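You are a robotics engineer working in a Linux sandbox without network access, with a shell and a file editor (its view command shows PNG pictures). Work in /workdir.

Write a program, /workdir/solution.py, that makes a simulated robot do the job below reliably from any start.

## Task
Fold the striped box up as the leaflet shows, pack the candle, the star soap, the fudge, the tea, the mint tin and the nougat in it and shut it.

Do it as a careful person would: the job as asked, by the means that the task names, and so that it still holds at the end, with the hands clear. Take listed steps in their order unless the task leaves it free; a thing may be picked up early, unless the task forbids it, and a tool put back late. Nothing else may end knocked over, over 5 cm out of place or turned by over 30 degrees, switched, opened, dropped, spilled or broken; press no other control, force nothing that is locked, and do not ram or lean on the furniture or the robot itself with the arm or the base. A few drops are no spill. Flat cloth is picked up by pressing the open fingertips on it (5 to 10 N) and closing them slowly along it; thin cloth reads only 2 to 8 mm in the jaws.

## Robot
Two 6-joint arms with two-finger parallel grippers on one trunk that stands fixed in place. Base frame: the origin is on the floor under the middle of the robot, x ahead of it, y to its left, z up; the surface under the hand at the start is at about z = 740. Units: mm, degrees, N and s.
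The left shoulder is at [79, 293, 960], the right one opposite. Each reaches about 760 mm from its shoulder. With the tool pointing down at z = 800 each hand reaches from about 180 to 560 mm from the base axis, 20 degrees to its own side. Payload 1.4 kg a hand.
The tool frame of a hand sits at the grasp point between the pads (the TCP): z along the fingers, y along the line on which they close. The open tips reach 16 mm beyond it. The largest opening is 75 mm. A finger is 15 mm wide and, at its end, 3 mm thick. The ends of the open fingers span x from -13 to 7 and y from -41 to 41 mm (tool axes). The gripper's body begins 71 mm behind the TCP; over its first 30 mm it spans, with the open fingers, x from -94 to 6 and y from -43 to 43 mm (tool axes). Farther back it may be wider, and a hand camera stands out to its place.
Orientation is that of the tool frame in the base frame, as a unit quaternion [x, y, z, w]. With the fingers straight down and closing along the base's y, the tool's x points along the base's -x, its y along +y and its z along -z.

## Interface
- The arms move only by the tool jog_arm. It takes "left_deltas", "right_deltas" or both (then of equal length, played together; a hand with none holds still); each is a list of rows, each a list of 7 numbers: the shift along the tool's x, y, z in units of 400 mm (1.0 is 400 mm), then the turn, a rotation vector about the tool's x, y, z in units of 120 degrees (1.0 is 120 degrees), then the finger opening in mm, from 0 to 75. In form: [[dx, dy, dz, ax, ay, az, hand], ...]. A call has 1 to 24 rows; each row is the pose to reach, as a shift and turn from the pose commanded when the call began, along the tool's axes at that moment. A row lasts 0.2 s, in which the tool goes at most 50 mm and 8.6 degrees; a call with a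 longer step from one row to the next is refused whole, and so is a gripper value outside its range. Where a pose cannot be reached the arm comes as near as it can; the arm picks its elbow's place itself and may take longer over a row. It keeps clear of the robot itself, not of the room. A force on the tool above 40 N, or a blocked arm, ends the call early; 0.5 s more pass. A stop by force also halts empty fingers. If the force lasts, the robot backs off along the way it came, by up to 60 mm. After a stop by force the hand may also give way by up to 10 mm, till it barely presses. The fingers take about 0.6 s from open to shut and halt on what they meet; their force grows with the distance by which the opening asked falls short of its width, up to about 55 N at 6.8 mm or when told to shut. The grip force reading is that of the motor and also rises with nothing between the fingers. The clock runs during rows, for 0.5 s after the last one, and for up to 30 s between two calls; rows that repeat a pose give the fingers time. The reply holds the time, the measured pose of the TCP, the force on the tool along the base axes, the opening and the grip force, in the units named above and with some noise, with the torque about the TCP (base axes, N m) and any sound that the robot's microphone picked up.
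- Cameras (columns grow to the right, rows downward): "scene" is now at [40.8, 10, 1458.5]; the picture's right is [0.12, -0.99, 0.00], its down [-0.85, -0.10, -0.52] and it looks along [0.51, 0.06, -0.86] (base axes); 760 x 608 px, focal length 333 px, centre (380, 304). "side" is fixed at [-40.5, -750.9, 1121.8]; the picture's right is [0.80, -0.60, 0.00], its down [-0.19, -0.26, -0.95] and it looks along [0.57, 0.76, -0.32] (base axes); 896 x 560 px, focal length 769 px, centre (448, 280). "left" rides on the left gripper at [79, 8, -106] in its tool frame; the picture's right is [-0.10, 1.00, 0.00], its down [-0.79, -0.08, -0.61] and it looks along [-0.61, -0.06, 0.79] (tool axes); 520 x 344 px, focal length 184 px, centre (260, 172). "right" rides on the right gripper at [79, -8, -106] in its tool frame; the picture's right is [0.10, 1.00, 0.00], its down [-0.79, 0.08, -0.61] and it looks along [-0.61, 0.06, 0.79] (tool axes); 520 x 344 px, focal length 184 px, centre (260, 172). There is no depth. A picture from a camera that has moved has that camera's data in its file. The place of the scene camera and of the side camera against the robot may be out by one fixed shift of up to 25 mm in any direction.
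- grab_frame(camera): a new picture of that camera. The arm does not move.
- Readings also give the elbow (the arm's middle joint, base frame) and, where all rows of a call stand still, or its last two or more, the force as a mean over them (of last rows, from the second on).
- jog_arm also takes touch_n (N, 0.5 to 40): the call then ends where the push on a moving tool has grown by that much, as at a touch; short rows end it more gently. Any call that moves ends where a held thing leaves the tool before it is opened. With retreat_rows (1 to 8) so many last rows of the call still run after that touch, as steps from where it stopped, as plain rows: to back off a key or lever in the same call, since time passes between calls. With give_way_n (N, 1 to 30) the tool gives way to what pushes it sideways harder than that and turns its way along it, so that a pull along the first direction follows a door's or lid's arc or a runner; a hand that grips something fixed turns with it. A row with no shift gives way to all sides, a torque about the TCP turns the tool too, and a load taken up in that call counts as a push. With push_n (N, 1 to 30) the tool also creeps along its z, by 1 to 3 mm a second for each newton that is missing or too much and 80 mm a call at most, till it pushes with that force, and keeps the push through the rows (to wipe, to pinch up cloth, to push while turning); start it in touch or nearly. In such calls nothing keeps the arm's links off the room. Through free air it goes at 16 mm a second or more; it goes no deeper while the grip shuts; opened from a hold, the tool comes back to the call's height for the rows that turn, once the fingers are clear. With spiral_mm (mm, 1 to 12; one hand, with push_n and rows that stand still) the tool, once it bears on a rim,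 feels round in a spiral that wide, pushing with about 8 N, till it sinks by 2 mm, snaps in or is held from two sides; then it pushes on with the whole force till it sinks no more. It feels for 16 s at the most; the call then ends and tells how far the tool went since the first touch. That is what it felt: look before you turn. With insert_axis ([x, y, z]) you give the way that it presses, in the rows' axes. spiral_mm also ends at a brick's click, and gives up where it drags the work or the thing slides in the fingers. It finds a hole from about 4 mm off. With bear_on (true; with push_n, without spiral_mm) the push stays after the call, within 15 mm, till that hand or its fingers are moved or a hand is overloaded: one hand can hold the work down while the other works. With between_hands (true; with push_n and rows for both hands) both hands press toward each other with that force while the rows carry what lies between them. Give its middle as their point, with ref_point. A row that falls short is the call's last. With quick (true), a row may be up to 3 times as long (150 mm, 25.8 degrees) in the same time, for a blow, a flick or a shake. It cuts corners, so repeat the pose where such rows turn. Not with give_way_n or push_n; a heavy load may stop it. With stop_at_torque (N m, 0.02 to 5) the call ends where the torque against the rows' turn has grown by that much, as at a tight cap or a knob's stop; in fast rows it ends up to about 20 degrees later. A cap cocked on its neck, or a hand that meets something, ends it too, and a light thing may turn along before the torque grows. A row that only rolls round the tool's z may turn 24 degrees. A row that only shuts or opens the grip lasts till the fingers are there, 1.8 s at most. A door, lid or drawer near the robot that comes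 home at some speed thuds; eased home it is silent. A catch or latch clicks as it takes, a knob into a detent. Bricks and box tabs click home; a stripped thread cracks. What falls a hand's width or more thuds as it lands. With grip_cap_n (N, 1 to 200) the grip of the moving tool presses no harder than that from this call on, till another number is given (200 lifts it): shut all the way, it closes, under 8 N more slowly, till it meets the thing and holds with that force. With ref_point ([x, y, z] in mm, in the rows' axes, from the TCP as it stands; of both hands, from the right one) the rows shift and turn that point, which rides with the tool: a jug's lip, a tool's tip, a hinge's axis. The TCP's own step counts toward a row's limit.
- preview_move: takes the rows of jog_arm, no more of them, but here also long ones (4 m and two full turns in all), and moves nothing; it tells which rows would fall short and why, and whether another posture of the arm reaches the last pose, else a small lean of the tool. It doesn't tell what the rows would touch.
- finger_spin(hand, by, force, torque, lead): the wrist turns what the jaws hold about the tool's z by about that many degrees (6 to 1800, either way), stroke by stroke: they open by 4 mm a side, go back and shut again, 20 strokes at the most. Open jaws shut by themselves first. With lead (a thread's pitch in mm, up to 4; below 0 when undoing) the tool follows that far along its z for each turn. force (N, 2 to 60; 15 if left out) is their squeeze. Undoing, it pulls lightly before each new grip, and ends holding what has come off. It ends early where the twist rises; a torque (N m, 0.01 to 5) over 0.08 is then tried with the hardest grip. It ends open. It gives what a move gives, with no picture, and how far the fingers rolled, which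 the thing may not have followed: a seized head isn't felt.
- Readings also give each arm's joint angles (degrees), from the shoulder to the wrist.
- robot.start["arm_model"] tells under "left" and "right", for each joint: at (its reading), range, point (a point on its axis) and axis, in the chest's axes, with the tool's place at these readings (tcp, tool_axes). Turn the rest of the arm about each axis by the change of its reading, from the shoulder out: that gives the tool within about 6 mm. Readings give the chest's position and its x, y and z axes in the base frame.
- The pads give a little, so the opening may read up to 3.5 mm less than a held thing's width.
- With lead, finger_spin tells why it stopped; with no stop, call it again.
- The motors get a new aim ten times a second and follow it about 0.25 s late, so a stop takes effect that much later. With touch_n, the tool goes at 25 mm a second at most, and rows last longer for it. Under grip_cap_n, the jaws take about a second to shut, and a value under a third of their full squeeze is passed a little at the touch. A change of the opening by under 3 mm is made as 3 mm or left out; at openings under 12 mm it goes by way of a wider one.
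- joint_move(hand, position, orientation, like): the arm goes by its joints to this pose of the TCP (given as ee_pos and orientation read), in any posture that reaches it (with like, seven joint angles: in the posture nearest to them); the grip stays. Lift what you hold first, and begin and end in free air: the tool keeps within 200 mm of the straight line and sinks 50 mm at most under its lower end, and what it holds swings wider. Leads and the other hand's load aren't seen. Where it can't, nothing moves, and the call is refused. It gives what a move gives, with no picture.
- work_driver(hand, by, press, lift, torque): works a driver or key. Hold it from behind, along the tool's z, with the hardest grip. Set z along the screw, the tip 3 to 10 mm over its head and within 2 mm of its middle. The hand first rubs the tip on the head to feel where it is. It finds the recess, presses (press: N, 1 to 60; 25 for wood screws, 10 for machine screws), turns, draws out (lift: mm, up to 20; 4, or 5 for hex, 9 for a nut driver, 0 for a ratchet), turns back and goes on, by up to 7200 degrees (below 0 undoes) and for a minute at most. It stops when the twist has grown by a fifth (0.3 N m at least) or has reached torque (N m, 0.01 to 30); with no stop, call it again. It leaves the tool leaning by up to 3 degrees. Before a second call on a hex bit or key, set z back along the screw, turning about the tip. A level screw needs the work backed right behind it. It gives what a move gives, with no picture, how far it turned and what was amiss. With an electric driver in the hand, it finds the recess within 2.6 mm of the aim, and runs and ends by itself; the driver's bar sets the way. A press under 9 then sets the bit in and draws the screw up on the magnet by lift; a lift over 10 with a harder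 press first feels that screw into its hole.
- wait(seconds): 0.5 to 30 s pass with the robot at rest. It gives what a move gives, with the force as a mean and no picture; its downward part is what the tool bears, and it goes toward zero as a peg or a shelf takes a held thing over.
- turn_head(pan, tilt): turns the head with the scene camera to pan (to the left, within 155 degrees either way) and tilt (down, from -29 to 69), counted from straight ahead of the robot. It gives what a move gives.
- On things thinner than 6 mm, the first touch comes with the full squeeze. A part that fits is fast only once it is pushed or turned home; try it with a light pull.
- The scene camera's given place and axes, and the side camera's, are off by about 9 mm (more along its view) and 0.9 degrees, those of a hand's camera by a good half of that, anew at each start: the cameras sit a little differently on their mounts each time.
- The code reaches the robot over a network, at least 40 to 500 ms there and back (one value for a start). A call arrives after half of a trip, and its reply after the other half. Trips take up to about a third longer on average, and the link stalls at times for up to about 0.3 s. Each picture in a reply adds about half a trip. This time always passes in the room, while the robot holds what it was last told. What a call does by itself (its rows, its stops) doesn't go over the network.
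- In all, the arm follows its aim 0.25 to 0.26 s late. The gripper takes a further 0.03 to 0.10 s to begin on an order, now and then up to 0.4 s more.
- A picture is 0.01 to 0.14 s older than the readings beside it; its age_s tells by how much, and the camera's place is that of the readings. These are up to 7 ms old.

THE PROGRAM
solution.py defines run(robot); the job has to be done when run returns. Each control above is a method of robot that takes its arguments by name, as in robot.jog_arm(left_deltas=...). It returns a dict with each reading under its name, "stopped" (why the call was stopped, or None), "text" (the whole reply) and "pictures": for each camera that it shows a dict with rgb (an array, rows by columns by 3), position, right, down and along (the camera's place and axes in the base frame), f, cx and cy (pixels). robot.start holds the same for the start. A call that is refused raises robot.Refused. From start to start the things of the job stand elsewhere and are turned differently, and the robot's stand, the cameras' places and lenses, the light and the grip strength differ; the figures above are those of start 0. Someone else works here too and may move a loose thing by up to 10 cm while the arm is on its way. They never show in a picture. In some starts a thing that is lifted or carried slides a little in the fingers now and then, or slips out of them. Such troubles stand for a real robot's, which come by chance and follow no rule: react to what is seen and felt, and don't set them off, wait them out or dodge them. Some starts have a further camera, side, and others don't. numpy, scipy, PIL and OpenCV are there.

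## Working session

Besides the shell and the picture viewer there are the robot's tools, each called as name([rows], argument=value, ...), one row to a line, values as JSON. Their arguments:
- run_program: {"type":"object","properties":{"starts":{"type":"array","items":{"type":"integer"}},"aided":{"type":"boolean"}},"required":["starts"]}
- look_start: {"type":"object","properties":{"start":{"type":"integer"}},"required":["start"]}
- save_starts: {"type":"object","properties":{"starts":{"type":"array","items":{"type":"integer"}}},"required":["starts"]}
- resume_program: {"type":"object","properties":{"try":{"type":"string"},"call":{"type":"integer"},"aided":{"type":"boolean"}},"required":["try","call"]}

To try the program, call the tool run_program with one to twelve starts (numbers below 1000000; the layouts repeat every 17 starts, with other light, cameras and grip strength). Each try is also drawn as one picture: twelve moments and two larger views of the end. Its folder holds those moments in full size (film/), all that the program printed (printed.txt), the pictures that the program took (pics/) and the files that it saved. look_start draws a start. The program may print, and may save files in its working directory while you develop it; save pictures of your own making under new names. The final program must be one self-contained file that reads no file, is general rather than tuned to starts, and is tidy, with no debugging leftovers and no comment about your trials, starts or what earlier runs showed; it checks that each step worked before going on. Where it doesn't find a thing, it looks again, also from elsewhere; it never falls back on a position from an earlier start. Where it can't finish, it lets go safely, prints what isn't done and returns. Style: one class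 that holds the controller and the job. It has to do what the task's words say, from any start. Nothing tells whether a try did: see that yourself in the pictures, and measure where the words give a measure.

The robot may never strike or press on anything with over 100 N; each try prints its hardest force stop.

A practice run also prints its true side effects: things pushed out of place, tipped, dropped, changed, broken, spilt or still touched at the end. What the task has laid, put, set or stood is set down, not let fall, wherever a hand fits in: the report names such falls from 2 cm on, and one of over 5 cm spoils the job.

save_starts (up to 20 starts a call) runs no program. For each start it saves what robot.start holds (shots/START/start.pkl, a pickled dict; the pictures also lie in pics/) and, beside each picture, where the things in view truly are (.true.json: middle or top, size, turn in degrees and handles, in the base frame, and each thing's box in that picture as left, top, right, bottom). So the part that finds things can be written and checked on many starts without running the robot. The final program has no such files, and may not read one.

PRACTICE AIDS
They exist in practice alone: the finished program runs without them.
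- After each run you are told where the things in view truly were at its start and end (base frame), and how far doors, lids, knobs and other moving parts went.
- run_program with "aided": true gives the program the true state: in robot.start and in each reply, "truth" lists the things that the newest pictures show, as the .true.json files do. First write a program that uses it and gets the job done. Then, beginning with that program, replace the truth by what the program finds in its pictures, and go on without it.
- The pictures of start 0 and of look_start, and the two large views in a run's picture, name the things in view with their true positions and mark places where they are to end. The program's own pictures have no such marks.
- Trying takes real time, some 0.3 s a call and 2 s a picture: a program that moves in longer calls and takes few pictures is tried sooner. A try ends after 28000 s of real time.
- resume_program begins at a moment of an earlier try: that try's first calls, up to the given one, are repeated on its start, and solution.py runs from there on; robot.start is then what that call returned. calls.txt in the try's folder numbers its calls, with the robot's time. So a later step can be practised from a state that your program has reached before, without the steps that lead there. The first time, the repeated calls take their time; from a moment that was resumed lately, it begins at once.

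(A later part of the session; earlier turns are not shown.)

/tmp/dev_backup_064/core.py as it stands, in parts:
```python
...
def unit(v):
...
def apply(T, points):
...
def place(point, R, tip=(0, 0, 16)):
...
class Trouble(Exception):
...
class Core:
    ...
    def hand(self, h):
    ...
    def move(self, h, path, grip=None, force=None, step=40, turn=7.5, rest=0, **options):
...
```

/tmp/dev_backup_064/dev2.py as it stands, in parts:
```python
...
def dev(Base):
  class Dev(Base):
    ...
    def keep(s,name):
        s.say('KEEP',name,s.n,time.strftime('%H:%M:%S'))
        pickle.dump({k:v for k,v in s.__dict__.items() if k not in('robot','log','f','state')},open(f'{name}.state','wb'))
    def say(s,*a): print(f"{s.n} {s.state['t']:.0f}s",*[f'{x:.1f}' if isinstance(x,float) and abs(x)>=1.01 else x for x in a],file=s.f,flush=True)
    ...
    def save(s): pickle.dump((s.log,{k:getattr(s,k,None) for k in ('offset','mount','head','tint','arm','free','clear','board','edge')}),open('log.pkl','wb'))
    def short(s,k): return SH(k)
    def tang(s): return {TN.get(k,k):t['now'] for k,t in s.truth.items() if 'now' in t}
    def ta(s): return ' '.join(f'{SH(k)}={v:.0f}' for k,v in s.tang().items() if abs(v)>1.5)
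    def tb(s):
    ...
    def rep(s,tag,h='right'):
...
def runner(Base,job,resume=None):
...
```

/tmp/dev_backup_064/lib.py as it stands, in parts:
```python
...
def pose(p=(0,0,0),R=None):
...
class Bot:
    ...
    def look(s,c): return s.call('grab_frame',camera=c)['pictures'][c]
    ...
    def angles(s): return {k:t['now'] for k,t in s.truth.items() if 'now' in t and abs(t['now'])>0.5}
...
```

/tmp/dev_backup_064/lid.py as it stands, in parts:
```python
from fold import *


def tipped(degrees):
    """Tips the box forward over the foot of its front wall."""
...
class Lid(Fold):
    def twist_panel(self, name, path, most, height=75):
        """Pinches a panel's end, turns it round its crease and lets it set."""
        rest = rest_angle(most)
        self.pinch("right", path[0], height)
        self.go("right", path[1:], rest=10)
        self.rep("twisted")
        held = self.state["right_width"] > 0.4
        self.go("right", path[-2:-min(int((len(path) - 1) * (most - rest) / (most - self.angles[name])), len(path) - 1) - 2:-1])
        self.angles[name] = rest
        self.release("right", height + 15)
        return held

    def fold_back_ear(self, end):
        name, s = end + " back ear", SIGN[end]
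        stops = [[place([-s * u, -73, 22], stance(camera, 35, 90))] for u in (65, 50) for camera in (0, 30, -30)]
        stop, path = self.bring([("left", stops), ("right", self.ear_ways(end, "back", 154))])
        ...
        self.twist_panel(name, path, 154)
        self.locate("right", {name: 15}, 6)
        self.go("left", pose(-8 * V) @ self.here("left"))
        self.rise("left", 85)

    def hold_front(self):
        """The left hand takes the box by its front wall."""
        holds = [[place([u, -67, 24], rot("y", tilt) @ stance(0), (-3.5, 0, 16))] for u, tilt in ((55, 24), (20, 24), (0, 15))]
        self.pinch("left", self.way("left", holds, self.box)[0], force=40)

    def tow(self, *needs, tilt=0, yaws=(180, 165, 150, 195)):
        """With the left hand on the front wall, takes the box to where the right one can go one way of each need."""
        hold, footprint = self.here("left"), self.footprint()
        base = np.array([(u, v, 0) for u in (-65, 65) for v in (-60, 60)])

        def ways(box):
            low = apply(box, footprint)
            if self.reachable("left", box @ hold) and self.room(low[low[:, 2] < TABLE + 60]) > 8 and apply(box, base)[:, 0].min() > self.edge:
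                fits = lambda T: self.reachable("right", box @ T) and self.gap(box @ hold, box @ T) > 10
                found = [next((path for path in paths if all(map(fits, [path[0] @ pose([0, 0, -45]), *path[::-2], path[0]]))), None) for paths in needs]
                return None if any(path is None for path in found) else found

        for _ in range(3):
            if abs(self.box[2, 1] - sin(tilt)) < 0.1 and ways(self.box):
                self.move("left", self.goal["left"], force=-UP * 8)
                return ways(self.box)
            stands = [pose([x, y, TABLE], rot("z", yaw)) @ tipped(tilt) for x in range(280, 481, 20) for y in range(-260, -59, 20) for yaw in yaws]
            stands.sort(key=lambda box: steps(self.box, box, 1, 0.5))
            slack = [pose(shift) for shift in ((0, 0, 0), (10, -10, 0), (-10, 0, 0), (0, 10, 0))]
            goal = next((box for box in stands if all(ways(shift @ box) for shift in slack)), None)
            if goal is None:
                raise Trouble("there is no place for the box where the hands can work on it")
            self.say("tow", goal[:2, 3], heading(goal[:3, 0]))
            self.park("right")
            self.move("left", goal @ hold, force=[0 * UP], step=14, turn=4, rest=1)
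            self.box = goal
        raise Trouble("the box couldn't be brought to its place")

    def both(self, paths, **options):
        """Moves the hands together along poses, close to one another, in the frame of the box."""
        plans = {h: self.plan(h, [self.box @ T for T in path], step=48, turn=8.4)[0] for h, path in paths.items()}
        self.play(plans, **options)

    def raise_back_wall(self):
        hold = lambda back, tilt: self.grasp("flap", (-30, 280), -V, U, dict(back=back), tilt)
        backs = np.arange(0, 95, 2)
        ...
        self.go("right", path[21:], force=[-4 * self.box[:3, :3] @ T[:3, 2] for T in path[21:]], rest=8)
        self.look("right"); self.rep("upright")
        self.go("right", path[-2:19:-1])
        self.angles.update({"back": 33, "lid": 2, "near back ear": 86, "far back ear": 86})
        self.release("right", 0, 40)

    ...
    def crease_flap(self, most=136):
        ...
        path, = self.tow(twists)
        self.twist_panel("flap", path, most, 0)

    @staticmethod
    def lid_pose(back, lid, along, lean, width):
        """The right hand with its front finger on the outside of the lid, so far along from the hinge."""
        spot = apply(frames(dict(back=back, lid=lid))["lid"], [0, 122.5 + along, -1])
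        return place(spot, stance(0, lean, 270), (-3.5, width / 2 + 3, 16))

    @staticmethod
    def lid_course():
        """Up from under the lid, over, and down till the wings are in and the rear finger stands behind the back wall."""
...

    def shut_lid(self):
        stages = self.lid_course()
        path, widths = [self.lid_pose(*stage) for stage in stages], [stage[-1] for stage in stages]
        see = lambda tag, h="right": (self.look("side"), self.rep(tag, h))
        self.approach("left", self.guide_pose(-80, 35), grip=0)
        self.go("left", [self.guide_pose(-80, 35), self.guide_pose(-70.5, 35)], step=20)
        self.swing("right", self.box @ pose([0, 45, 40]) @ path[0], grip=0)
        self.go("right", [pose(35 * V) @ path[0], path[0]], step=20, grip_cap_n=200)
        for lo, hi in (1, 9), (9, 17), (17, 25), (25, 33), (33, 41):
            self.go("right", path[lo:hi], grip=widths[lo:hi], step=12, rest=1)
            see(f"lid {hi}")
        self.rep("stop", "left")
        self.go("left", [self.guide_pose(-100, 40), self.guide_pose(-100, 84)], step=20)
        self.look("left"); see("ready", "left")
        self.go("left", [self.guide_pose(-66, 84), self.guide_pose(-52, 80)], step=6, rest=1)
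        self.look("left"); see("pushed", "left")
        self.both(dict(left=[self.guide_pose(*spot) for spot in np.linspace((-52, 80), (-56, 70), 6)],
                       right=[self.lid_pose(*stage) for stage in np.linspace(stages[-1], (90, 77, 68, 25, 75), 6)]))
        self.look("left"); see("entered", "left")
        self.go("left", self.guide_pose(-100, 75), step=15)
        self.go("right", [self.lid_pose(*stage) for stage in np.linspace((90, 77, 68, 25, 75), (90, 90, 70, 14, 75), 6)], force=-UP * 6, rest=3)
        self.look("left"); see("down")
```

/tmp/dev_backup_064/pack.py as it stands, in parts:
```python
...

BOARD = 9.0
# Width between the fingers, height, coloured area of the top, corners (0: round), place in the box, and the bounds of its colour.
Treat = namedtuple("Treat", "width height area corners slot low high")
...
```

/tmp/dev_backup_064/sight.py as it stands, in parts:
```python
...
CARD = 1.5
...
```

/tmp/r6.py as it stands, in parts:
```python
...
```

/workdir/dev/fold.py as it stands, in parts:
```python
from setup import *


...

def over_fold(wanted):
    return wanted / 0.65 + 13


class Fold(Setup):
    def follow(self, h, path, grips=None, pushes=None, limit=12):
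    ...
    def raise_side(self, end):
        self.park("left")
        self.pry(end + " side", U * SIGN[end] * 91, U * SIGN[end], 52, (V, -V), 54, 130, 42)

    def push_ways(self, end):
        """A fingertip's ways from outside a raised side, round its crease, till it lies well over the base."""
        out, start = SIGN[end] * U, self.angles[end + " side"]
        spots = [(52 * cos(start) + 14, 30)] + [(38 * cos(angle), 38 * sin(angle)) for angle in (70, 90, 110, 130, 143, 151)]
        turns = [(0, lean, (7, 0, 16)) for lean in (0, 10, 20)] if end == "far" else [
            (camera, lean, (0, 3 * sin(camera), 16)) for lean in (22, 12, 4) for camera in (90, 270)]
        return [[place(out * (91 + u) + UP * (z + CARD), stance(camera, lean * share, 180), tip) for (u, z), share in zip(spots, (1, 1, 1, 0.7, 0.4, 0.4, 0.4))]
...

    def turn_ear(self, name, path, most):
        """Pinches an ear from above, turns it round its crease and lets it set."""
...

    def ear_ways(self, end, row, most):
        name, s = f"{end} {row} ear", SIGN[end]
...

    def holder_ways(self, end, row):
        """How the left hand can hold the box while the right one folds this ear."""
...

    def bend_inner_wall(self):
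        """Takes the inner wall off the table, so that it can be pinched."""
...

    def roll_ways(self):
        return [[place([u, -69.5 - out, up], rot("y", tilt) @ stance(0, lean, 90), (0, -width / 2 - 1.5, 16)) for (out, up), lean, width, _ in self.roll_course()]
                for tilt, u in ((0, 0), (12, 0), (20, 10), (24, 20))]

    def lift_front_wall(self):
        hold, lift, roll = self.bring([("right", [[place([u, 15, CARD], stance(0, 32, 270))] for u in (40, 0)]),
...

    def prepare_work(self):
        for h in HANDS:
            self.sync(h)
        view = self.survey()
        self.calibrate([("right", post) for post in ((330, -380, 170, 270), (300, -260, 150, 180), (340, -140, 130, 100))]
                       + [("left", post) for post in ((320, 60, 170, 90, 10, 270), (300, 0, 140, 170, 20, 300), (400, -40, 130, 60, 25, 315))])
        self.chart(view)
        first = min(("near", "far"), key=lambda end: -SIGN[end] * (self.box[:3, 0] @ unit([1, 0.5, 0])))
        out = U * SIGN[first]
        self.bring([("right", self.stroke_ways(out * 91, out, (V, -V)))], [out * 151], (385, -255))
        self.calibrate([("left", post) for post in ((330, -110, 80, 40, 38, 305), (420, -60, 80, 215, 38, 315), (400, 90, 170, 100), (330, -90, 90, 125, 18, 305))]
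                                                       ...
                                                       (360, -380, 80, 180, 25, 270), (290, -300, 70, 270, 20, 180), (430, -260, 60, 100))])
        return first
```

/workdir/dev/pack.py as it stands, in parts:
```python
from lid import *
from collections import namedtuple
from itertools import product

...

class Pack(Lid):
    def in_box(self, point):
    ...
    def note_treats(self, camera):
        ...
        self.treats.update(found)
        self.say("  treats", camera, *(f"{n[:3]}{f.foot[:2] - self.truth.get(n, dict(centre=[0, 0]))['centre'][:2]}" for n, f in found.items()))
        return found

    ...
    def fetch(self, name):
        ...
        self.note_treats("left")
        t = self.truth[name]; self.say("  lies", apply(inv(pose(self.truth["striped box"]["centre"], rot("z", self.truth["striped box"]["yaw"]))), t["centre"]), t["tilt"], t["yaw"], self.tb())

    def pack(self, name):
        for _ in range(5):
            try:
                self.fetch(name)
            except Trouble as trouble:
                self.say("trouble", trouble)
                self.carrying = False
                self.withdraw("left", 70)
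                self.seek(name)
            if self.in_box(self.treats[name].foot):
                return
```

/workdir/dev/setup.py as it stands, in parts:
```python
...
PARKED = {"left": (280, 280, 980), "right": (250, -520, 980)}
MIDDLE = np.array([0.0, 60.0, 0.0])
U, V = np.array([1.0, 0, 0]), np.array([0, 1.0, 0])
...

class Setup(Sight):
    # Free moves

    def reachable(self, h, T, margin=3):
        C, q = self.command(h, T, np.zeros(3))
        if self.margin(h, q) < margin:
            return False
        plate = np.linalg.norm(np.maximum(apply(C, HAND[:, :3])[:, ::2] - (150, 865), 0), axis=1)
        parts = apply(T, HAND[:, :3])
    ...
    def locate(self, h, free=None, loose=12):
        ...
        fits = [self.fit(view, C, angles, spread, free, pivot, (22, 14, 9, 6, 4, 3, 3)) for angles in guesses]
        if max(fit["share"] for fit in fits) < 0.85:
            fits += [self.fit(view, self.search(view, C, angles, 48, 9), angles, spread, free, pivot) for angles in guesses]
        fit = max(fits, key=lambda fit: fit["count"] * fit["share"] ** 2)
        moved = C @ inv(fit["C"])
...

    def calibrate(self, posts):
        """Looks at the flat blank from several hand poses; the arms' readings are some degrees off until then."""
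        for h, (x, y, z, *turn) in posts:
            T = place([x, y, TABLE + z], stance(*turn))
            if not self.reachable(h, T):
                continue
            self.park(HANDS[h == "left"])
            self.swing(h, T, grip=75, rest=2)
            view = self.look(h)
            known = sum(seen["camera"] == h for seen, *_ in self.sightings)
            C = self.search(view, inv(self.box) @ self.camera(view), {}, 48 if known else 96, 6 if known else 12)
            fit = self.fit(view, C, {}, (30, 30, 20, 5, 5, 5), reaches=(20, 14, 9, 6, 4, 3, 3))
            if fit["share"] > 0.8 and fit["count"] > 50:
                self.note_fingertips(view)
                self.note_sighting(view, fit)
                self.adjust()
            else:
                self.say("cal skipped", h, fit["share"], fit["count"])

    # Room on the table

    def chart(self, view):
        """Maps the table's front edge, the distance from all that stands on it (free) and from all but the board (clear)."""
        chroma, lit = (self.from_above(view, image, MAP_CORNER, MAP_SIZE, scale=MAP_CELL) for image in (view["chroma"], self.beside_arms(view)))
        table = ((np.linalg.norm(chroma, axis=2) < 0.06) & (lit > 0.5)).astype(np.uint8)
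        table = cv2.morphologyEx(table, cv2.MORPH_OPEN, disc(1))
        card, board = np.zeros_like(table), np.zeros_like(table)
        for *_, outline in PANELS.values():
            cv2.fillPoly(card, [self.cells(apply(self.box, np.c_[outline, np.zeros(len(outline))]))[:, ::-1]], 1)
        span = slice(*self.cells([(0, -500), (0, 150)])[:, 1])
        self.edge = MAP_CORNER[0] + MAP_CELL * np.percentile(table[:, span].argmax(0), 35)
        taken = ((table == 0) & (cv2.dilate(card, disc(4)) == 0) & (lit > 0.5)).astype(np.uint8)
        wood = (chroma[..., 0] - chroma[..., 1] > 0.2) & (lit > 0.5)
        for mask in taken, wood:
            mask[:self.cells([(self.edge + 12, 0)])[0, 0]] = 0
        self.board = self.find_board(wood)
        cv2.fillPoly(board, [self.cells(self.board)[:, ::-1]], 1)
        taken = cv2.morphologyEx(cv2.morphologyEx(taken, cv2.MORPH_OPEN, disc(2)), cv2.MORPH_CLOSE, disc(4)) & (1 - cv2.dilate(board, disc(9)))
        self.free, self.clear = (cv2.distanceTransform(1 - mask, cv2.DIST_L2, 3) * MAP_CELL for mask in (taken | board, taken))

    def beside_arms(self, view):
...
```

```bash
cd /workdir/dev && sed -i 's/(camera, lean, (0, 3 \* sin(camera), 16))/(camera, lean, (0, -3 * sin(camera), 16))/' fold.py && python - <<'EOF_PY'
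p='/workdir/dev/setup.py'; s=open(p).read()
s=s.replace('''        self.park("left")
        T = inv(self.box) @ self.hold_down("right", T, 9, 60)
        pull = 2.7 * unit(goal[:3, 3] - self.box[:3, 3] + 1e-9) - 9 * UP
        self.move("right", [box @ T for box in stands[1:]], force=[pull] * len(stands[1:]), rest=2)
        self.let_up("right", 60)
        self.survey()
''','''        outline = self.board.astype(np.float32)
        under = max(cv2.pointPolygonTest(outline, tuple(point[:2]), True) for point in apply(self.box, self.footprint())) > -8
        force = 18 if under else 9
        self.park("left")
        if under:
            self.pin_board()
        T = inv(self.box) @ self.hold_down("right", T, force, 60)
        pull = force * (0.3 * unit(goal[:3, 3] - self.box[:3, 3] + 1e-9) - UP)
        self.move("right", [box @ T for box in stands[1:]], force=[pull] * len(stands[1:]), rest=2)
        self.let_up("right", 60)
        if under:
            self.let_up("left")
        self.survey()

    def pin_board(self):
        """Holds the board down between the treats, as far from the blank that lies under its edge as may be."""
        self.park("right")
        self.note_treats("scene")
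        corner, along, _, across = self.board
        spots = [np.r_[corner + a * (along - corner) + b * (across - corner), TABLE + BOARD] for a in np.linspace(0.14, 0.86, 19) for b in np.linspace(0.14, 0.86, 19)]
        room = lambda spot: min([np.linalg.norm(spot - find.foot) for find in self.treats.values()] + [46]) + 0.03 * np.linalg.norm(spot - self.box[:3, 3])
        for spot in sorted(spots, key=room, reverse=True)[:60]:
            outward = heading(spot - self.arm["left"]["base"])
            T = self.way("left", [[inv(self.box) @ place(spot, stance(outward + 180, lean, outward), (-3.5, 0, 16))] for lean in (8, 20, 32)], self.box)
            if T:
                self.say("pin", spot, room(spot), len(self.treats))
                return self.hold_down("left", T[0], 12)
        raise Trouble("the board can't be held")
''')
s=s.replace('''MIDDLE = np.array''','''BOARD = 9.0
MIDDLE = np.array''')
open(p,'w').write(s)
p='/workdir/dev/pack.py'; s=open(p).read()
s=s.replace("BOARD = 9.0\n","")
open(p,'w').write(s)
EOF_PY
python /tmp/r6.py | tail -14 | head -2
```

```text
[[37, 79], [50, 95], [38, 76], [51, 95], [39, 73], [51, 96]]
[array([96.6, 91. , 93.8]), array([91. , 96.6, 93.8])]
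```

run_program(starts=[0,12,3,10], aided=true)

```text
start 0: the program ran to its end; ended at 2 s after 2 calls; force stops 0; side effects: none; picture: runs/065_start0/film.png
truly, at the start (base frame, mm): striped box middle [513.0, -133.0, 741.0], turned 169.0 degrees; candle middle [398.0, 156.0, 760.0], turned 40.0 degrees; striped box inside top [513.0, -134.0, 742.0], turned 169.0 degrees; star soap middle [454.0, 198.0, 758.0], turned 27.0 degrees; fudge middle [445.0, 91.0, 760.0], turned 123.0 degrees; tea middle [501.0, 131.0, 760.0], turned 42.0 degrees; mint tin middle [491.0, 26.0, 760.0], turned 24.0 degrees; nougat middle [548.0, 66.0, 760.0], turned 130.0 degrees; striped box right side middle [398.0, -111.0, 741.0], turned to 0.0 degrees (shut 90.0, open 0.0); striped box right front ear middle [417.0, -16.0, 741.0], turned to -0.0 degrees (shut 90.0, open 0.0); treats board middle [473.0, 111.0, 746.0], turned 36.0 degrees; striped box right back ear middle [381.0, -204.0, 741.0], turned to 0.0 degrees (shut 90.0, open 0.0); striped box front wall middle [532.0, -39.0, 741.0], turned to -0.0 degrees (shut 90.0, open 0.0); striped box wall top middle [537.0, -11.0, 741.0], turned to -0.0 degrees (shut 90.0, open 0.0); striped box back wall middle [495.0, -227.0, 741.0], turned to 0.0 degrees (shut 90.0, open 0.0); striped box right lid wing middle [372.0, -300.0, 741.0], turned to 0.0 degrees (shut 90.0, open 0.0)
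truly, at the end (base frame, mm): striped box middle [513.0, -133.0, 741.0], turned 169.0 degrees; candle middle [398.0, 156.0, 760.0], turned 40.0 degrees; striped box inside top [513.0, -134.0, 742.0], turned 169.0 degrees; star soap middle [454.0, 198.0, 758.0], turned 27.0 degrees; fudge middle [445.0, 91.0, 760.0], turned 123.0 degrees; tea middle [501.0, 131.0, 760.0], turned 42.0 degrees; mint tin middle [491.0, 26.0, 760.0], turned 24.0 degrees; nougat middle [548.0, 66.0, 760.0], turned 130.0 degrees; striped box right side middle [398.0, -111.0, 741.0], turned to 0.0 degrees (shut 90.0, open 0.0); striped box right front ear middle [417.0, -16.0, 741.0], turned to -0.0 degrees (shut 90.0, open 0.0); treats board middle [473.0, 111.0, 746.0], turned 36.0 degrees; striped box right back ear middle [381.0, -204.0, 741.0], turned to 0.0 degrees (shut 90.0, open 0.0); striped box front wall middle [532.0, -39.0, 741.0], turned to -0.0 degrees (shut 90.0, open 0.0); striped box wall top middle [537.0, -11.0, 741.0], turned to -0.0 degrees (shut 90.0, open 0.0); striped box back wall middle [495.0, -227.0, 741.0], turned to 0.0 degrees (shut 90.0, open 0.0); striped box right lid wing middle [372.0, -300.0, 741.0], turned to 0.0 degrees (shut 90.0, open 0.0)
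truly, parts that move: striped box right side turns from 90 (shut) to 0 (open) degrees: 0 at the start, 0 to 0 on the way, 0 at the end; striped box right front ear turns from 90 (shut) to 0 (open) degrees: -0 at the start, -0 to -0 on the way, -0 at the end; striped box right back ear turns from 90 (shut) to 0 (open) degrees: 0 at the start, 0 to 0 on the way, 0 at the end; striped box front wall turns from 90 (shut) to 0 (open) degrees: -0 at the start, -0 to -0 on the way, -0 at the end; striped box wall top turns from 90 (shut) to 0 (open) degrees: -0 at the start, -0 to -0 on the way, -0 at the end; striped box back wall turns from 90 (shut) to 0 (open) degrees: 0 at the start, 0 to 0 on the way, 0 at the end; striped box right lid wing turns from 90 (shut) to 0 (open) degrees: 0 at the start, 0 to 0 on the way, 0 at the end

start 12: the program ran to its end; ended at 2 s after 2 calls; force stops 0; side effects: none; picture: runs/065_start12/film.png
truly, at the start (base frame, mm): striped box middle [349.0, -190.0, 741.0], turned 172.0 degrees; candle middle [415.0, 219.0, 759.0], turned 26.0 degrees; striped box inside top [349.0, -192.0, 742.0], turned 172.0 degrees; star soap middle [479.0, 247.0, 758.0], turned 13.0 degrees; fudge middle [444.0, 144.0, 758.0], turned 109.0 degrees; tea middle [509.0, 170.0, 759.0], turned 28.0 degrees; mint tin middle [474.0, 70.0, 758.0], turned 10.0 degrees; nougat middle [539.0, 96.0, 758.0], turned 116.0 degrees; striped box front wall middle [363.0, -96.0, 741.0], turned to -0.0 degrees (shut 90.0, open 0.0); striped box wall top middle [367.0, -68.0, 741.0], turned to -0.0 degrees (shut 90.0, open 0.0); striped box inner wall middle [371.0, -40.0, 741.0], turned to -0.0 degrees (shut 90.0, open 0.0); striped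 box right front ear middle [248.0, -78.0, 741.0], turned to -0.0 degrees (shut 90.0, open 0.0); striped box right side middle [233.0, -173.0, 741.0], turned to -0.0 degrees (shut 90.0, open 0.0); treats board middle [477.0, 157.0, 744.0], turned 22.0 degrees; striped box left front ear middle [479.0, -112.0, 741.0], turned to -0.0 degrees (shut 90.0, open 0.0); striped box left side middle [465.0, -207.0, 741.0], turned to -0.0 degrees (shut 90.0, open 0.0)
truly, at the end (base frame, mm): striped box middle [349.0, -190.0, 741.0], turned 172.0 degrees; candle middle [415.0, 219.0, 759.0], turned 26.0 degrees; striped box inside top [349.0, -192.0, 742.0], turned 172.0 degrees; star soap middle [479.0, 247.0, 758.0], turned 13.0 degrees; fudge middle [444.0, 144.0, 758.0], turned 109.0 degrees; tea middle [509.0, 170.0, 759.0], turned 28.0 degrees; mint tin middle [474.0, 70.0, 758.0], turned 10.0 degrees; nougat middle [539.0, 96.0, 758.0], turned 116.0 degrees; striped box front wall middle [363.0, -96.0, 741.0], turned to -0.0 degrees (shut 90.0, open 0.0); striped box wall top middle [367.0, -68.0, 741.0], turned to -0.0 degrees (shut 90.0, open 0.0); striped box inner wall middle [371.0, -40.0, 741.0], turned to -0.0 degrees (shut 90.0, open 0.0); striped box right front ear middle [248.0, -78.0, 741.0], turned to -0.0 degrees (shut 90.0, open 0.0); striped box right side middle [233.0, -173.0, 741.0], turned to -0.0 degrees (shut 90.0, open 0.0); treats board middle [477.0, 157.0, 744.0], turned 22.0 degrees; striped box left front ear middle [479.0, -112.0, 741.0], turned to -0.0 degrees (shut 90.0, open 0.0); striped box left side middle [465.0, -207.0, 741.0], turned to -0.0 degrees (shut 90.0, open 0.0)
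truly, parts that move: striped box front wall turns from 90 (shut) to 0 (open) degrees: -0 at the start, -0 to -0 on the way, -0 at the end; striped box wall top turns from 90 (shut) to 0 (open) degrees: -0 at the start, -0 to -0 on the way, -0 at the end; striped box inner wall turns from 90 (shut) to 0 (open) degrees: -0 at the start, -0 to -0 on the way, -0 at the end; striped box right front ear turns from 90 (shut) to 0 (open) degrees: -0 at the start, -0 to -0 on the way, -0 at the end; striped box right side turns from 90 (shut) to 0 (open) degrees: -0 at the start, -0 to -0 on the way, -0 at the end; striped box left front ear turns from 90 (shut) to 0 (open) degrees: -0 at the start, -0 to -0 on the way, -0 at the end; striped box left side turns from 90 (shut) to 0 (open) degrees: -0 at the start, -0 to -0 on the way, -0 at the end

start 3: the program ran to its end; ended at 2 s after 2 calls; force stops 0; side effects: none; picture: runs/065_start3/film.png
truly, at the start (base frame, mm): striped box middle [464.0, -308.0, 741.0], turned 26.0 degrees; candle middle [490.0, 141.0, 759.0], turned -90.0 degrees; striped box inside top [463.0, -306.0, 742.0], turned 26.0 degrees; star soap middle [488.0, 71.0, 758.0], turned -103.0 degrees; fudge middle [410.0, 147.0, 758.0], turned -7.0 degrees; tea middle [406.0, 77.0, 759.0], turned -88.0 degrees; mint tin middle [331.0, 152.0, 758.0], turned -106.0 degrees; nougat middle [326.0, 83.0, 758.0], turned 0.0 degrees; striped box left lid wing middle [283.0, -183.0, 741.0], turned to 0.0 degrees (shut 90.0, open 0.0); treats board middle [408.0, 112.0, 744.0], turned -94.0 degrees; striped box lid middle [381.0, -139.0, 741.0], turned to 0.0 degrees (shut 90.0, open 0.0); striped box left back ear middle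 [317.0, -274.0, 741.0], turned to 0.0 degrees (shut 90.0, open 0.0); striped box lid flap middle [342.0, -60.0, 741.0], turned to 0.0 degrees (shut 90.0, open 0.0); striped box back wall middle [422.0, -222.0, 741.0], turned to -0.0 degrees (shut 90.0, open 0.0); striped box right lid wing middle [476.0, -89.0, 741.0], turned to 0.0 degrees (shut 90.0, open 0.0); striped box left side middle [359.0, -359.0, 741.0], turned to -0.0 degrees (shut 90.0, open 0.0)
truly, at the end (base frame, mm): striped box middle [464.0, -308.0, 741.0], turned 26.0 degrees; candle middle [490.0, 141.0, 759.0], turned -90.0 degrees; striped box inside top [463.0, -306.0, 742.0], turned 26.0 degrees; star soap middle [488.0, 71.0, 758.0], turned -103.0 degrees; fudge middle [410.0, 147.0, 758.0], turned -7.0 degrees; tea middle [406.0, 77.0, 759.0], turned -88.0 degrees; mint tin middle [331.0, 152.0, 758.0], turned -106.0 degrees; nougat middle [326.0, 83.0, 758.0], turned 0.0 degrees; striped box left lid wing middle [283.0, -183.0, 741.0], turned to 0.0 degrees (shut 90.0, open 0.0); treats board middle [408.0, 112.0, 744.0], turned -94.0 degrees; striped box lid middle [381.0, -139.0, 741.0], turned to 0.0 degrees (shut 90.0, open 0.0); striped box left back ear middle [317.0, -274.0, 741.0], turned to 0.0 degrees (shut 90.0, open 0.0); striped box lid flap middle [342.0, -60.0, 741.0], turned to 0.0 degrees (shut 90.0, open 0.0); striped box back wall middle [422.0, -222.0, 741.0], turned to -0.0 degrees (shut 90.0, open 0.0); striped box right lid wing middle [476.0, -89.0, 741.0], turned to 0.0 degrees (shut 90.0, open 0.0); striped box left side middle [359.0, -359.0, 741.0], turned to -0.0 degrees (shut 90.0, open 0.0)
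truly, parts that move: striped box left lid wing turns from 90 (shut) to 0 (open) degrees: 0 at the start, 0 to 0 on the way, 0 at the end; striped box lid turns from 90 (shut) to 0 (open) degrees: 0 at the start, 0 to 0 on the way, 0 at the end; striped box left back ear turns from 90 (shut) to 0 (open) degrees: 0 at the start, 0 to 0 on the way, 0 at the end; striped box lid flap turns from 90 (shut) to 0 (open) degrees: 0 at the start, 0 to 0 on the way, 0 at the end; striped box back wall turns from 90 (shut) to 0 (open) degrees: -0 at the start, -0 to -0 on the way, -0 at the end; striped box right lid wing turns from 90 (shut) to 0 (open) degrees: 0 at the start, 0 to 0 on the way, 0 at the end; striped box left side turns from 90 (shut) to 0 (open) degrees: -0 at the start, -0 to -0 on the way, -0 at the end

start 10: the program ran to its end; ended at 2 s after 2 calls; force stops 0; side effects: none; picture: runs/065_start10/film.png
truly, at the start (base frame, mm): striped box middle [390.0, -81.0, 741.0], turned -157.0 degrees; candle middle [294.0, 249.0, 760.0], turned 37.0 degrees; striped box inside top [391.0, -82.0, 742.0], turned -157.0 degrees; star soap middle [352.0, 289.0, 758.0], turned 24.0 degrees; fudge middle [338.0, 182.0, 760.0], turned 120.0 degrees; tea middle [396.0, 220.0, 760.0], turned 39.0 degrees; mint tin middle [381.0, 115.0, 760.0], turned 21.0 degrees; nougat middle [440.0, 153.0, 760.0], turned 127.0 degrees; striped box right front ear middle [245.0, -38.0, 741.0], turned to -0.0 degrees (shut 90.0, open 0.0); striped box front wall middle [352.0, 7.0, 741.0], turned to -0.1 degrees (shut 90.0, open 0.0); striped box wall top middle [341.0, 33.0, 741.0], turned to 0.0 degrees (shut 90.0, open 0.0); striped box inner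 wall middle [330.0, 59.0, 741.0], turned to 0.0 degrees (shut 90.0, open 0.0); striped box right side middle [283.0, -127.0, 741.0], turned to -0.0 degrees (shut 90.0, open 0.0); treats board middle [367.0, 201.0, 746.0], turned 33.0 degrees; striped box left front ear middle [459.0, 54.0, 741.0], turned to -0.0 degrees (shut 90.0, open 0.0); striped box right back ear middle [321.0, -214.0, 741.0], turned to -0.0 degrees (shut 90.0, open 0.0)
truly, at the end (base frame, mm): striped box middle [390.0, -81.0, 741.0], turned -157.0 degrees; candle middle [294.0, 249.0, 760.0], turned 37.0 degrees; striped box inside top [391.0, -82.0, 742.0], turned -157.0 degrees; star soap middle [352.0, 289.0, 758.0], turned 24.0 degrees; fudge middle [338.0, 182.0, 760.0], turned 120.0 degrees; tea middle [396.0, 220.0, 760.0], turned 39.0 degrees; mint tin middle [381.0, 115.0, 760.0], turned 21.0 degrees; nougat middle [440.0, 153.0, 760.0], turned 127.0 degrees; striped box right front ear middle [245.0, -38.0, 741.0], turned to -0.0 degrees (shut 90.0, open 0.0); striped box front wall middle [352.0, 7.0, 741.0], turned to -0.1 degrees (shut 90.0, open 0.0); striped box wall top middle [341.0, 33.0, 741.0], turned to 0.0 degrees (shut 90.0, open 0.0); striped box inner wall middle [330.0, 59.0, 741.0], turned to 0.0 degrees (shut 90.0, open 0.0); striped box right side middle [283.0, -127.0, 741.0], turned to -0.0 degrees (shut 90.0, open 0.0); treats board middle [367.0, 201.0, 746.0], turned 33.0 degrees; striped box left front ear middle [459.0, 54.0, 741.0], turned to -0.0 degrees (shut 90.0, open 0.0); striped box right back ear middle [321.0, -214.0, 741.0], turned to -0.0 degrees (shut 90.0, open 0.0)
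truly, parts that move: striped box right front ear turns from 90 (shut) to 0 (open) degrees: -0 at the start, -0 to -0 on the way, -0 at the end; striped box front wall turns from 90 (shut) to 0 (open) degrees: -0.1 at the start, -0.1 to -0.1 on the way, -0.1 at the end; striped box wall top turns from 90 (shut) to 0 (open) degrees: 0 at the start, 0 to 0 on the way, 0 at the end; striped box inner wall turns from 90 (shut) to 0 (open) degrees: 0 at the start, 0 to 0 on the way, 0 at the end; striped box right side turns from 90 (shut) to 0 (open) degrees: -0 at the start, -0 to -0 on the way, -0 at the end; striped box left front ear turns from 90 (shut) to 0 (open) degrees: -0 at the start, -0 to -0 on the way, -0 at the end; striped box right back ear turns from 90 (shut) to 0 (open) degrees: -0 at the start, -0 to -0 on the way, -0 at the end
```

```bash
cd /workdir; dev/L 065_start0; cat runs/065_start0/printed.txt | head
```

```text
065_start0
2 2s | dev2 41, in run | File "solution.py", line 5, in job | fold 214, in prepare_work | setup 163, in survey | setup 97, in park | setup 81, in swing | setup 81, in <genexpr> | setup 55, in reachable | AttributeError: 'Dev' object has no attribute 'clear'
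```

```bash
cd /workdir/dev && python - <<'EOF_PY'
p='setup.py'; s=open(p).read()
s=s.replace('''class Setup(Sight):
''','''class Setup(Sight):
    def __init__(self, robot):
        super().__init__(robot)
        self.free = self.clear = np.full((1, 1), 999.0)
        self.edge = self.board = None
        self.treats = {}

''')
# locate: wider search from the head
s=s.replace('''        if max(fit["share"] for fit in fits) < 0.85:
            fits += [self.fit(view, self.search(view, C, angles, 48, 9), angles, spread, free, pivot) for angles in guesses]
''','''        for enough, radius, turn in (0.85, 48, 9), (0.7, 128, 30):
            if max(fit["share"] * (fit["count"] > 24) for fit in fits) < enough:
                fits += [self.fit(view, self.search(view, C, angles, radius, turn), angles, spread, free, pivot) for angles in guesses[:3]]
''')
a=s.index('    def calibrate('); b=s.index('    # Room on the table')
s=s[:a]+'''    def calibrate(self, posts):
        """Looks at the flat blank from several hand poses; the arms' readings are some degrees off until then."""
        for _ in range(3):
            kept, tips, errors = len(self.sightings), len(self.tips), self.errors
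            for h, (x, y, z, *turn) in posts:
                T = place([x, y, TABLE + z], stance(*turn))
                if self.reachable(h, T):
                    self.sight_from(h, T)
            before = self.box
            self.survey()
            self.say("calibrated", len(self.sightings) - kept - 1, "of", len(posts), (inv(before) @ self.box)[:2, 3], self.errors[:6], self.errors[12:18])
            if steps(before, self.box, 12, 3) == 1:
                return
            del self.sightings[kept:-1], self.tips[tips:]
            self.adopt(errors)
            self.adjust()
        raise Trouble("the flat box doesn't lie still")

    def sight_from(self, h, T):
        self.park(HANDS[h == "left"])
        self.swing(h, T, grip=75, rest=2)
        view = self.look(h)
        known = any(seen["camera"] == h for seen, *_ in self.sightings)
        C = self.search(view, inv(self.box) @ self.camera(view), {}, 48 if known else 96, 6 if known else 12)
        fit = self.fit(view, C, {}, (30, 30, 20, 5, 5, 5), reaches=(20, 14, 9, 6, 4, 3, 3))
        if fit["share"] > 0.8 and fit["count"] > 50:
            self.note_fingertips(view)
            self.note_sighting(view, fit)
            self.adjust()

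    def find_box(self, names=()):
        """With both arms out of the way, finds the box again, and the angles of these panels."""
        for h in HANDS:
            self.park(h)
        if not self.locate("scene", dict.fromkeys(names, 25), 15):
            raise Trouble("the box wasn't found")
        views = [[place([u, v, 130], stance(camera))] for camera in (0, 60, -60) for u, v in ((30, 0), (90, 60), (-30, 60))]
        if names and (T := self.way("right", views, self.box)):
            self.approach("right", T[0], grip=75)
            self.locate("right", dict.fromkeys(names, 20))

'''+s[b:]
open(p,'w').write(s)

p='fold.py'; s=open(p).read()
a=s.index('    def turn_ear('); b=s.index('    def ear_ways(')
s=s[:a]+'''    def twist_panel(self, name, path, most, height=75):
        """Pinches a panel's end, turns it round its crease and lets it set."""
        start, rest = self.angles[name], rest_angle(most)
        self.pinch("right", path[0], height)
        self.angles[name] = (start + rest) / 2
        self.go("right", path[1:], rest=10)
        self.rep("twisted " + name)
        if self.state["right_width"] < 0.4:
            raise Trouble(f"the {name} slipped from the fingers")
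        back = min(int((len(path) - 1) * (most - rest) / (most - start)), len(path) - 1)
        self.go("right", path[::-1][1:back + 1])
        self.angles[name] = rest
        self.release("right", height + 15)

'''+s[b:]
a=s.index('    def holder_ways('); b=s.index('    def bend_inner_wall(')
s=s[:a]+'''    def fold_front_ear(self, end):
        """The left hand holds the inner wall for the first ear, and the near side for the second."""
        name = end + " front ear"
        if end == "near":
            holds = [self.inner_wall_path(-66, [0], tilt) for tilt in (0, 12)]
        else:
            holds = [[self.grasp("near side", (126, -25), -U, -V, {}, -tilt)] for tilt in (15, 25, 33)]
        hold, path = self.bring([("left", holds), ("right", self.ear_ways(end, "front", 153))])
        self.approach("right", place([SIGN[end] * 60, 90, 0], stance(0)), 95)
        self.pinch("left", hold[0], force=14)
        self.twist_panel(name, path, 153)
        self.release("left")
        self.locate("right", {}, 8)

'''+s[b:]
s=s.replace("for tilt, u in ((0, 0), (12, 0), (20, 10), (24, 20))]","for tilt, u in ((22, 52),)]")
s=s.replace('''    def roll_ways(self):
        return [[place([u, -69.5 - out, up], rot("y", tilt) @ stance(0, lean, 90), (0, -width / 2 - 1.5, 16)) for (out, up), lean, width, _ in self.roll_course()]
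                for tilt, u in ((22, 52),)]
''','''    def roll_way(self):
        return [place([52, -69.5 - out, up], rot("y", 22) @ stance(0, lean, 90), (0, -width / 2 - 1.5, 16)) for (out, up), lean, width, _ in self.roll_course()]
''')
a=s.index('    def lift_front_wall('); b=s.index('    def prepare_work(')
s=s[:a]+'''    def close_front(self):
        """Raises the front wall, rolls the inner wall over the ears and locks it, while the right hand holds the base down."""
        lifts = [self.inner_wall_path(0, np.linspace(0, 68, 13), tilt) for tilt in (0, 12, 22)]
        hold, lift, roll, _ = self.bring([("right", [[place([u, 15, CARD], stance(0, 32, 270))] for u in (40, 0)]), ("left", lifts),
                                          ("left", [self.roll_way()]), ("right", [[self.lock_pose(-67)]])])
        self.park("left")
        self.approach("right", hold[0], grip=75)
        self.locate("right", {}, 8)
        self.hold_down("right", hold[0], 22)
        if self.angles["front"] < 20:
            self.pinch("left", lift[0], force=14)
            self.go("left", lift[1:], step=8, rest=10)
            self.rep("lifted", "left")
            self.go("left", lift[-2:6:-1], step=8)
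            self.angles.update(front=34, top=5, inner=45)
            self.release("left", 110)
        *_, widths, pushes = zip(*self.roll_course())
        self.approach("left", roll[0], 110, grip=0)
        self.go("left", roll[0], step=20)
        self.angles.update(front=45, top=45, inner=60)
        self.follow("left", roll[1:], list(widths[1:]), pushes[1:])
        self.lock_front()

    @staticmethod
    def lock_pose(v):
        return place([-60, v, 51], stance(90, 12, 0))

    def lock_front(self):
        """The left hand squeezes both walls together while the right one presses on their top, till both tabs have clicked."""
        clicks = self.clicks
        self.move("left", self.hand("left"), grip=0, rest=5, grip_cap_n=10)
        self.rep("squeezed", "left")
        self.snap("left")
        if not 3 < self.state["left_width"] < 12:
            raise Trouble("the inner wall didn't come over the ears")
        self.let_up("right", 90)
        T = self.lock_pose(apply(inv(self.box), self.tip("left"))[1] + 1)
        self.approach("right", T, 90, grip=0)
        self.go("right", pose(UP * 10) @ T, rest=1)
        self.go("right", T, force=-UP * 24, rest=2)
        for _ in range(4):
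            self.move("left", self.goal["left"], grip=10, rest=2, force=self.load["left"], grip_cap_n=200)
            self.move("left", self.goal["left"], grip=0, rest=5, grip_cap_n=40)
            self.rep(f"lock {self.clicks - clicks}", "left")
            if self.clicks - clicks >= 2:
                break
        self.let_up("right", 120)
        self.approach("right", place([0, 120, 0], stance(0)), 130, grip=75)
        self.angles.update(dict.fromkeys(("front", "top", "inner", "near side", "far side", "near front ear", "far front ear"), 90))
        self.release("left", 90)
        self.locate("right", {"front": 20, "near back ear": 10, "far back ear": 10})
        self.rep("locked")
        if self.angles["front"] < 80:
            raise Trouble("the front wall didn't lock")
        self.angles["front"] = 90

'''+s[b:]
s=s.replace('''        view = self.survey()
        self.calibrate(''','''        self.survey()
        self.calibrate(''').replace('''        self.chart(view)
        first''','''        first''')
s=s.replace('''def over_fold(wanted):
    return wanted / 0.65 + 13


''','')
open(p,'w').write(s)

p='lid.py'; s=open(p).read()
a=s.index('    def twist_panel('); b=s.index('    def fold_back_ear(')
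s=s[:a]+s[b:]
s=s.replace('''        self.locate("right", {name: 15}, 6)
''','''        self.locate("right", {}, 6)
''')
a=s.index('    def hold_front('); b=s.index('    def both(')
s=s[:a]+'''    def hold_front(self):
        """The left hand takes the box by its front wall, unless it has it already."""
        if not 3 < self.state["left_width"] < 9:
            holds = [[place([u, -67, 24], rot("y", tilt) @ stance(0), (-3.5, 0, 16))] for u, tilt in ((55, 24), (20, 24), (0, 15))]
            hold, = self.bring([("left", holds)])
            self.park("right")
            self.pinch("left", hold[0], force=40)

    def tow(self, *needs, later=(), tilt=0, yaws=(180, 165, 150, 195)):
        """With the left hand on the front wall, takes the box to where the right one can go one way of each need.

        Later needs are for when the left hand has let go."""
        self.hold_front()
        hold, footprint = self.here("left"), self.footprint()
        base = np.array([(u, v, 0) for u in (-65, 65) for v in (-60, 60)])

        def ways(box):
            low = apply(box, footprint)
            if self.reachable("left", box @ hold) and self.room(low[low[:, 2] < TABLE + 60]) > 8 and apply(box, base)[:, 0].min() > self.edge:
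                fits = lambda T: self.reachable("right", box @ T) and self.gap(box @ hold, box @ T) > 10
                found = [next((path for path in paths if all(map(fits, [path[0] @ pose([0, 0, -45]), *path[::-2], path[0]]))), None) for paths in needs]
                if all(path is not None for path in found) and all(self.way(h, paths, box) for h, paths in later):
                    return found + [box]

        for _ in range(3):
            if abs(self.box[2, 1] - sin(tilt)) < 0.1 and (found := ways(self.box)):
                self.move("left", self.goal["left"], force=-UP * 8)
                return found[:-1]
            stands = [pose([x, y, TABLE], rot("z", yaw)) @ tipped(tilt) for x in range(280, 481, 20) for y in range(-260, -59, 20) for yaw in yaws]
            stands.sort(key=lambda box: steps(self.box, box, 1, 0.5))
            shifts = lambda slack: [pose(slack * np.array(way)) for way in ((0, 0, 0), (1, -1, 0), (-1, 0, 0), (0, 1, 0))]
            goal = next((box for slack in (10, 3) for box in stands if all(ways(shift @ box) for shift in shifts(slack))), None)
            if goal is None:
                raise Trouble("there is no place for the box where the hands can work on it")
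            self.say("tow", goal[:2, 3], heading(goal[:3, 0]))
            self.park("right")
            self.move("left", goal @ hold, force=[0 * UP], step=14, turn=4, rest=1)
            self.box = goal
        raise Trouble("the box couldn't be brought to its place")

'''+s[b:]
s=s.replace('''        self.look("right"); self.rep("upright")''','''        self.rep("upright")
        if self.state["right_width"] < 0.4:
            raise Trouble("the lid slipped from the fingers")''')
s=s.replace('''        self.twist_panel("flap", path, most, 0)
''','''        self.twist_panel("flap", path, most, 0)
        self.angles["back"] = 17

    def set_box_down(self):
        """Leaves the box where it can be packed and shut."""
        self.tow(later=self.shut_needs() + [("left", [self.drop_way(name, lean) for lean in (20, 32)]) for name in self.slots()], yaws=(180,))
        self.release("left")
        self.find_box()
''')
a=s.index('    def shut_lid(')
s=s[:a]+'''    def shut_lid(self):
        """The right hand brings the lid over, the left one keeps the box in place and then steers the flap in."""
        self.find_box()
        self.bring(self.shut_needs())
        stages = self.lid_course()
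        path, widths = [self.lid_pose(*stage) for stage in stages], [stage[-1] for stage in stages]
        self.approach("left", self.guide_pose(-80, 35), grip=0)
        self.go("left", [self.guide_pose(-80, 35), self.guide_pose(-70.5, 35)], step=20)
        self.swing("right", self.box @ pose([0, 45, 40]) @ path[0], grip=0)
        self.go("right", [pose(35 * V) @ path[0], path[0]], step=20, grip_cap_n=200)
        self.go("right", path[1:], grip=widths[1:], step=12, rest=1)
        self.rep("lid over")
        self.angles.update(back=90, lid=65)
        self.go("left", [self.guide_pose(-100, 40), self.guide_pose(-100, 84)], step=20)
        self.snap("left")
        self.go("left", [self.guide_pose(-66, 84), self.guide_pose(-52, 80)], step=6, rest=1)
        self.snap("left")
        self.both(dict(left=[self.guide_pose(*spot) for spot in np.linspace((-52, 80), (-56, 70), 6)],
                       right=[self.lid_pose(*stage) for stage in np.linspace(stages[-1], (90, 77, 68, 25, 75), 6)]))
        self.rep("entered", "left")
        self.go("left", self.guide_pose(-100, 75), step=15)
        self.go("right", [self.lid_pose(*stage) for stage in np.linspace((90, 77, 68, 25, 75), (90, 90, 70, 14, 75), 6)], force=-UP * 6, rest=3)
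        self.snap("left")
        self.rep("down")
        self.let_up("right", 110)
        self.angles.update(dict.fromkeys(PANELS, 90))
        self.find_box()
        self.locate("scene", {"lid": 15})
        self.rep("shut")
        if self.angles["lid"] < 84:
            raise Trouble("the lid isn't shut")
'''
s=s.replace("for name in self.slots()]","for name in TREATS]").replace("from fold import *\n","from fold import *\nfrom treats import *\n")
open(p,'w').write(s)

p='pack.py'; s=open(p).read()
a=s.index('from collections'); b=s.index('class Pack')
open('treats.py','w').write('from setup import *\n'+s[a:b])
s=s[:a]+'\n\n'+s[b:]
s=s.replace('''        t = self.truth[name]; self.say("  lies", apply(inv(pose(self.truth["striped box"]["centre"], rot("z", self.truth["striped box"]["yaw"]))), t["centre"]), t["tilt"], t["yaw"], self.tb())
''','''        self.lies(name)
''')
s=s.replace('''        self.say("  treats", camera, *(f"{n[:3]}{f.foot[:2] - self.truth.get(n, dict(centre=[0, 0]))['centre'][:2]}" for n, f in found.items()))
''','')
a=s.index('    def pack(self')
s=s[:a]+'''    def pack(self, name):
        self.seek(name)
        if not self.in_box(self.treats[name].foot):
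            self.fetch(name)
        if not self.in_box(self.treats[name].foot):
            raise Trouble(f"the {name} isn't in the box")

    # The job

    def let_go(self):
        """Frees both hands, whatever they hold or press on."""
        self.carrying = False
        for h in HANDS:
            with suppress(Trouble, self.robot.Refused):
                if 0.4 < self.state[h + "_width"] < 45:
                    self.move(h, self.hand(h), force=[0 * UP], grip=self.state[h + "_width"] + 16, rest=2, grip_cap_n=200)
                self.goal[h], self.load[h] = self.hand(h), np.zeros(3)
                if self.tip(h)[2] < TABLE + 200:
                    self.move(h, self.goal[h] @ pose([0, 0, -30]), step=12)
            with suppress(Trouble, self.robot.Refused):
                self.rise(h, 100)
        self.box = self.box if self.box is None else level(self.box)

    def attempt(self, step, panels=(), tries=4):
        """Does a step; after trouble it lets go, looks at the box and these panels again and does the step anew."""
        for count in range(tries):
            try:
                if count and any(abs(angle) > 10 for angle in self.angles.values()):
                    self.find_box(panels)
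                elif count:
                    self.survey()
                return step()
            except (Trouble, self.robot.Refused) as trouble:
                self.say("TROUBLE", trouble, self.ta(), self.tb())
                self.let_go()
                if count == tries - 1:
                    raise

    def steps(self):
        """What is to be done, in order, with the panels that each step moves."""
        yield "prepare the work", self.prepare_work, ()
        for end in sorted(("near", "far"), key=lambda end: end != self.first_side()):
            yield f"raise the {end} side", partial(self.raise_side, end), [end + " side"]
        yield "set the sides upright", self.set_sides, ["near side", "far side"]
        yield "bend the inner wall", self.bend_inner_wall, ["inner"]
        for end in "near", "far":
            yield f"fold the {end} front ear", partial(self.fold_front_ear, end), [end + " front ear"]
        yield "close the front wall", self.close_front, ["front", "inner"]
        for end in "far", "near":
            yield f"fold the {end} back ear", partial(self.fold_back_ear, end), [end + " back ear"]
        yield "raise the back wall", self.raise_back_wall, ["back"]
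        for end in "near", "far":
            yield f"crease the {end} wing", partial(self.crease_wing, end), ["back", end + " wing"]
        yield "crease the flap", self.crease_flap, ["back", "flap"]
        yield "set the box down", self.set_box_down, ["back"]
        for name in TREATS:
            yield f"pack the {name}", partial(self.pack, name), ()
        yield "shut the lid", self.shut_lid, ["back", "lid"]
'''
s=s.replace("from lid import *\n","from lid import *\nfrom functools import partial\n").replace("def steps(self)","def agenda(self)")
open(p,'w').write(s)

p='fold.py'; s=open(p).read()
s=s.replace('''        first = min(("near", "far"), key=lambda end: -SIGN[end] * (self.box[:3, 0] @ unit([1, 0.5, 0])))
        out = U * SIGN[first]
''','''        out = U * SIGN[self.first_side()]
''').replace('''        return first
''','').replace('''    def prepare_work(self):''','''    def first_side(self):
        """The side that lies away from the robot is the easier one to begin with."""
        return "near" if self.box[:3, 0] @ [2, 1, 0] > 0 else "far"

    def prepare_work(self):''')
open(p,'w').write(s)

p='dev2.py'; s=open(p).read()
s=s.replace('''    def short(s,k)''','''    def snap(s,cam): s.look(cam)
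    def lies(s,name):
        if name in s.truth:
            t=s.truth[name]; B=s.truth['striped box']; s.say("  lies",name, apply(inv(pose(B["centre"], rot("z", B["yaw"]))), t["centre"]), t["tilt"], s.tb())
    def short(s,k)''')
s+='''
def agenda(lo=0,hi=99):
    def job(b):
        for i,(what,step,panels) in enumerate(b.agenda()):
            if lo<=i<hi:
                b.attempt(step,panels); b.keep(str(i+1)); b.say('DONE',what,b.ta(),b.tb())
    return job
'''
s=s.replace('''        s.say('KEEP',name,s.n,time.strftime('%H:%M:%S'))\n''','')
open(p,'w').write(s)
EOF_PY
cat > /workdir/solution.py <<'EOF_S'
import sys; sys.path.insert(0,'/workdir/dev')
from dev2 import *
from pack import *
run=runner(Pack,agenda())
EOF_S
python -c "
import sys; sys.path.insert(0,'/workdir'); import solution"; python -m pyflakes --version 2>&1 | head -1; cat treats.py | head -8
```

```text
python3.13: No module named pyflakes
from setup import *
from collections import namedtuple
from itertools import product

# Width between the fingers, height, coloured area of the top, corners (0: round), place in the box, and the bounds of its colour.
Treat = namedtuple("Treat", "width height area corners slot low high")
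TREATS = {"candle": Treat(37, 20, 750, 0, (-43, 28), (0.9, -0.3), (9, 9)),
          "star soap": Treat(26, 18, 980, 5, (43, 28), (0.08, -9), (0.43, -0.38)),
```

```bash
cd /workdir/dev && cat > lint.py <<'EOF_PY'
import ast,sys,builtins,symtable,importlib
sys.path.insert(0,'/workdir/dev')
import pack, dev2
src={m:open(f'/workdir/dev/{m}.py').read() for m in ('core','sight','setup','fold','treats','lid','pack')}
attrs=set(dir(dev2.dev(pack.Pack)))
for s in src.values():
    for n in ast.walk(ast.parse(s)):
        if isinstance(n,ast.Attribute) and isinstance(n.ctx,ast.Store): attrs.add(n.attr)
used=set()
for m,s in src.items():
    g=set(dir(importlib.import_module(m)))|set(dir(builtins))
    def walk(t):
        for y in t.get_symbols():
            if y.is_global() and y.is_referenced() and y.get_name() not in g: print(m,t.get_name(),'undefined',y.get_name())
        for c in t.get_children(): walk(c)
    walk(symtable.symtable(s,m,'exec'))
    for n in ast.walk(ast.parse(s)):
        if isinstance(n,ast.Attribute):
            used.add(n.attr)
            if isinstance(n.value,ast.Name) and n.value.id=='self' and n.attr not in attrs|{'truth'}: print(m,n.lineno,'no attr',n.attr)
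        if isinstance(n,ast.Name) and isinstance(n.ctx,ast.Load): used.add(n.id)
for m,s in src.items():
    for n in ast.walk(ast.parse(s)):
        if isinstance(n,ast.FunctionDef) and n.name not in used and not n.name.startswith('__'): print(m,'unused',n.name)
EOF_PY
python lint.py
```

```text
setup top undefined x
setup top undefined y
setup top undefined z
pack unused attempt
pack unused agenda
```

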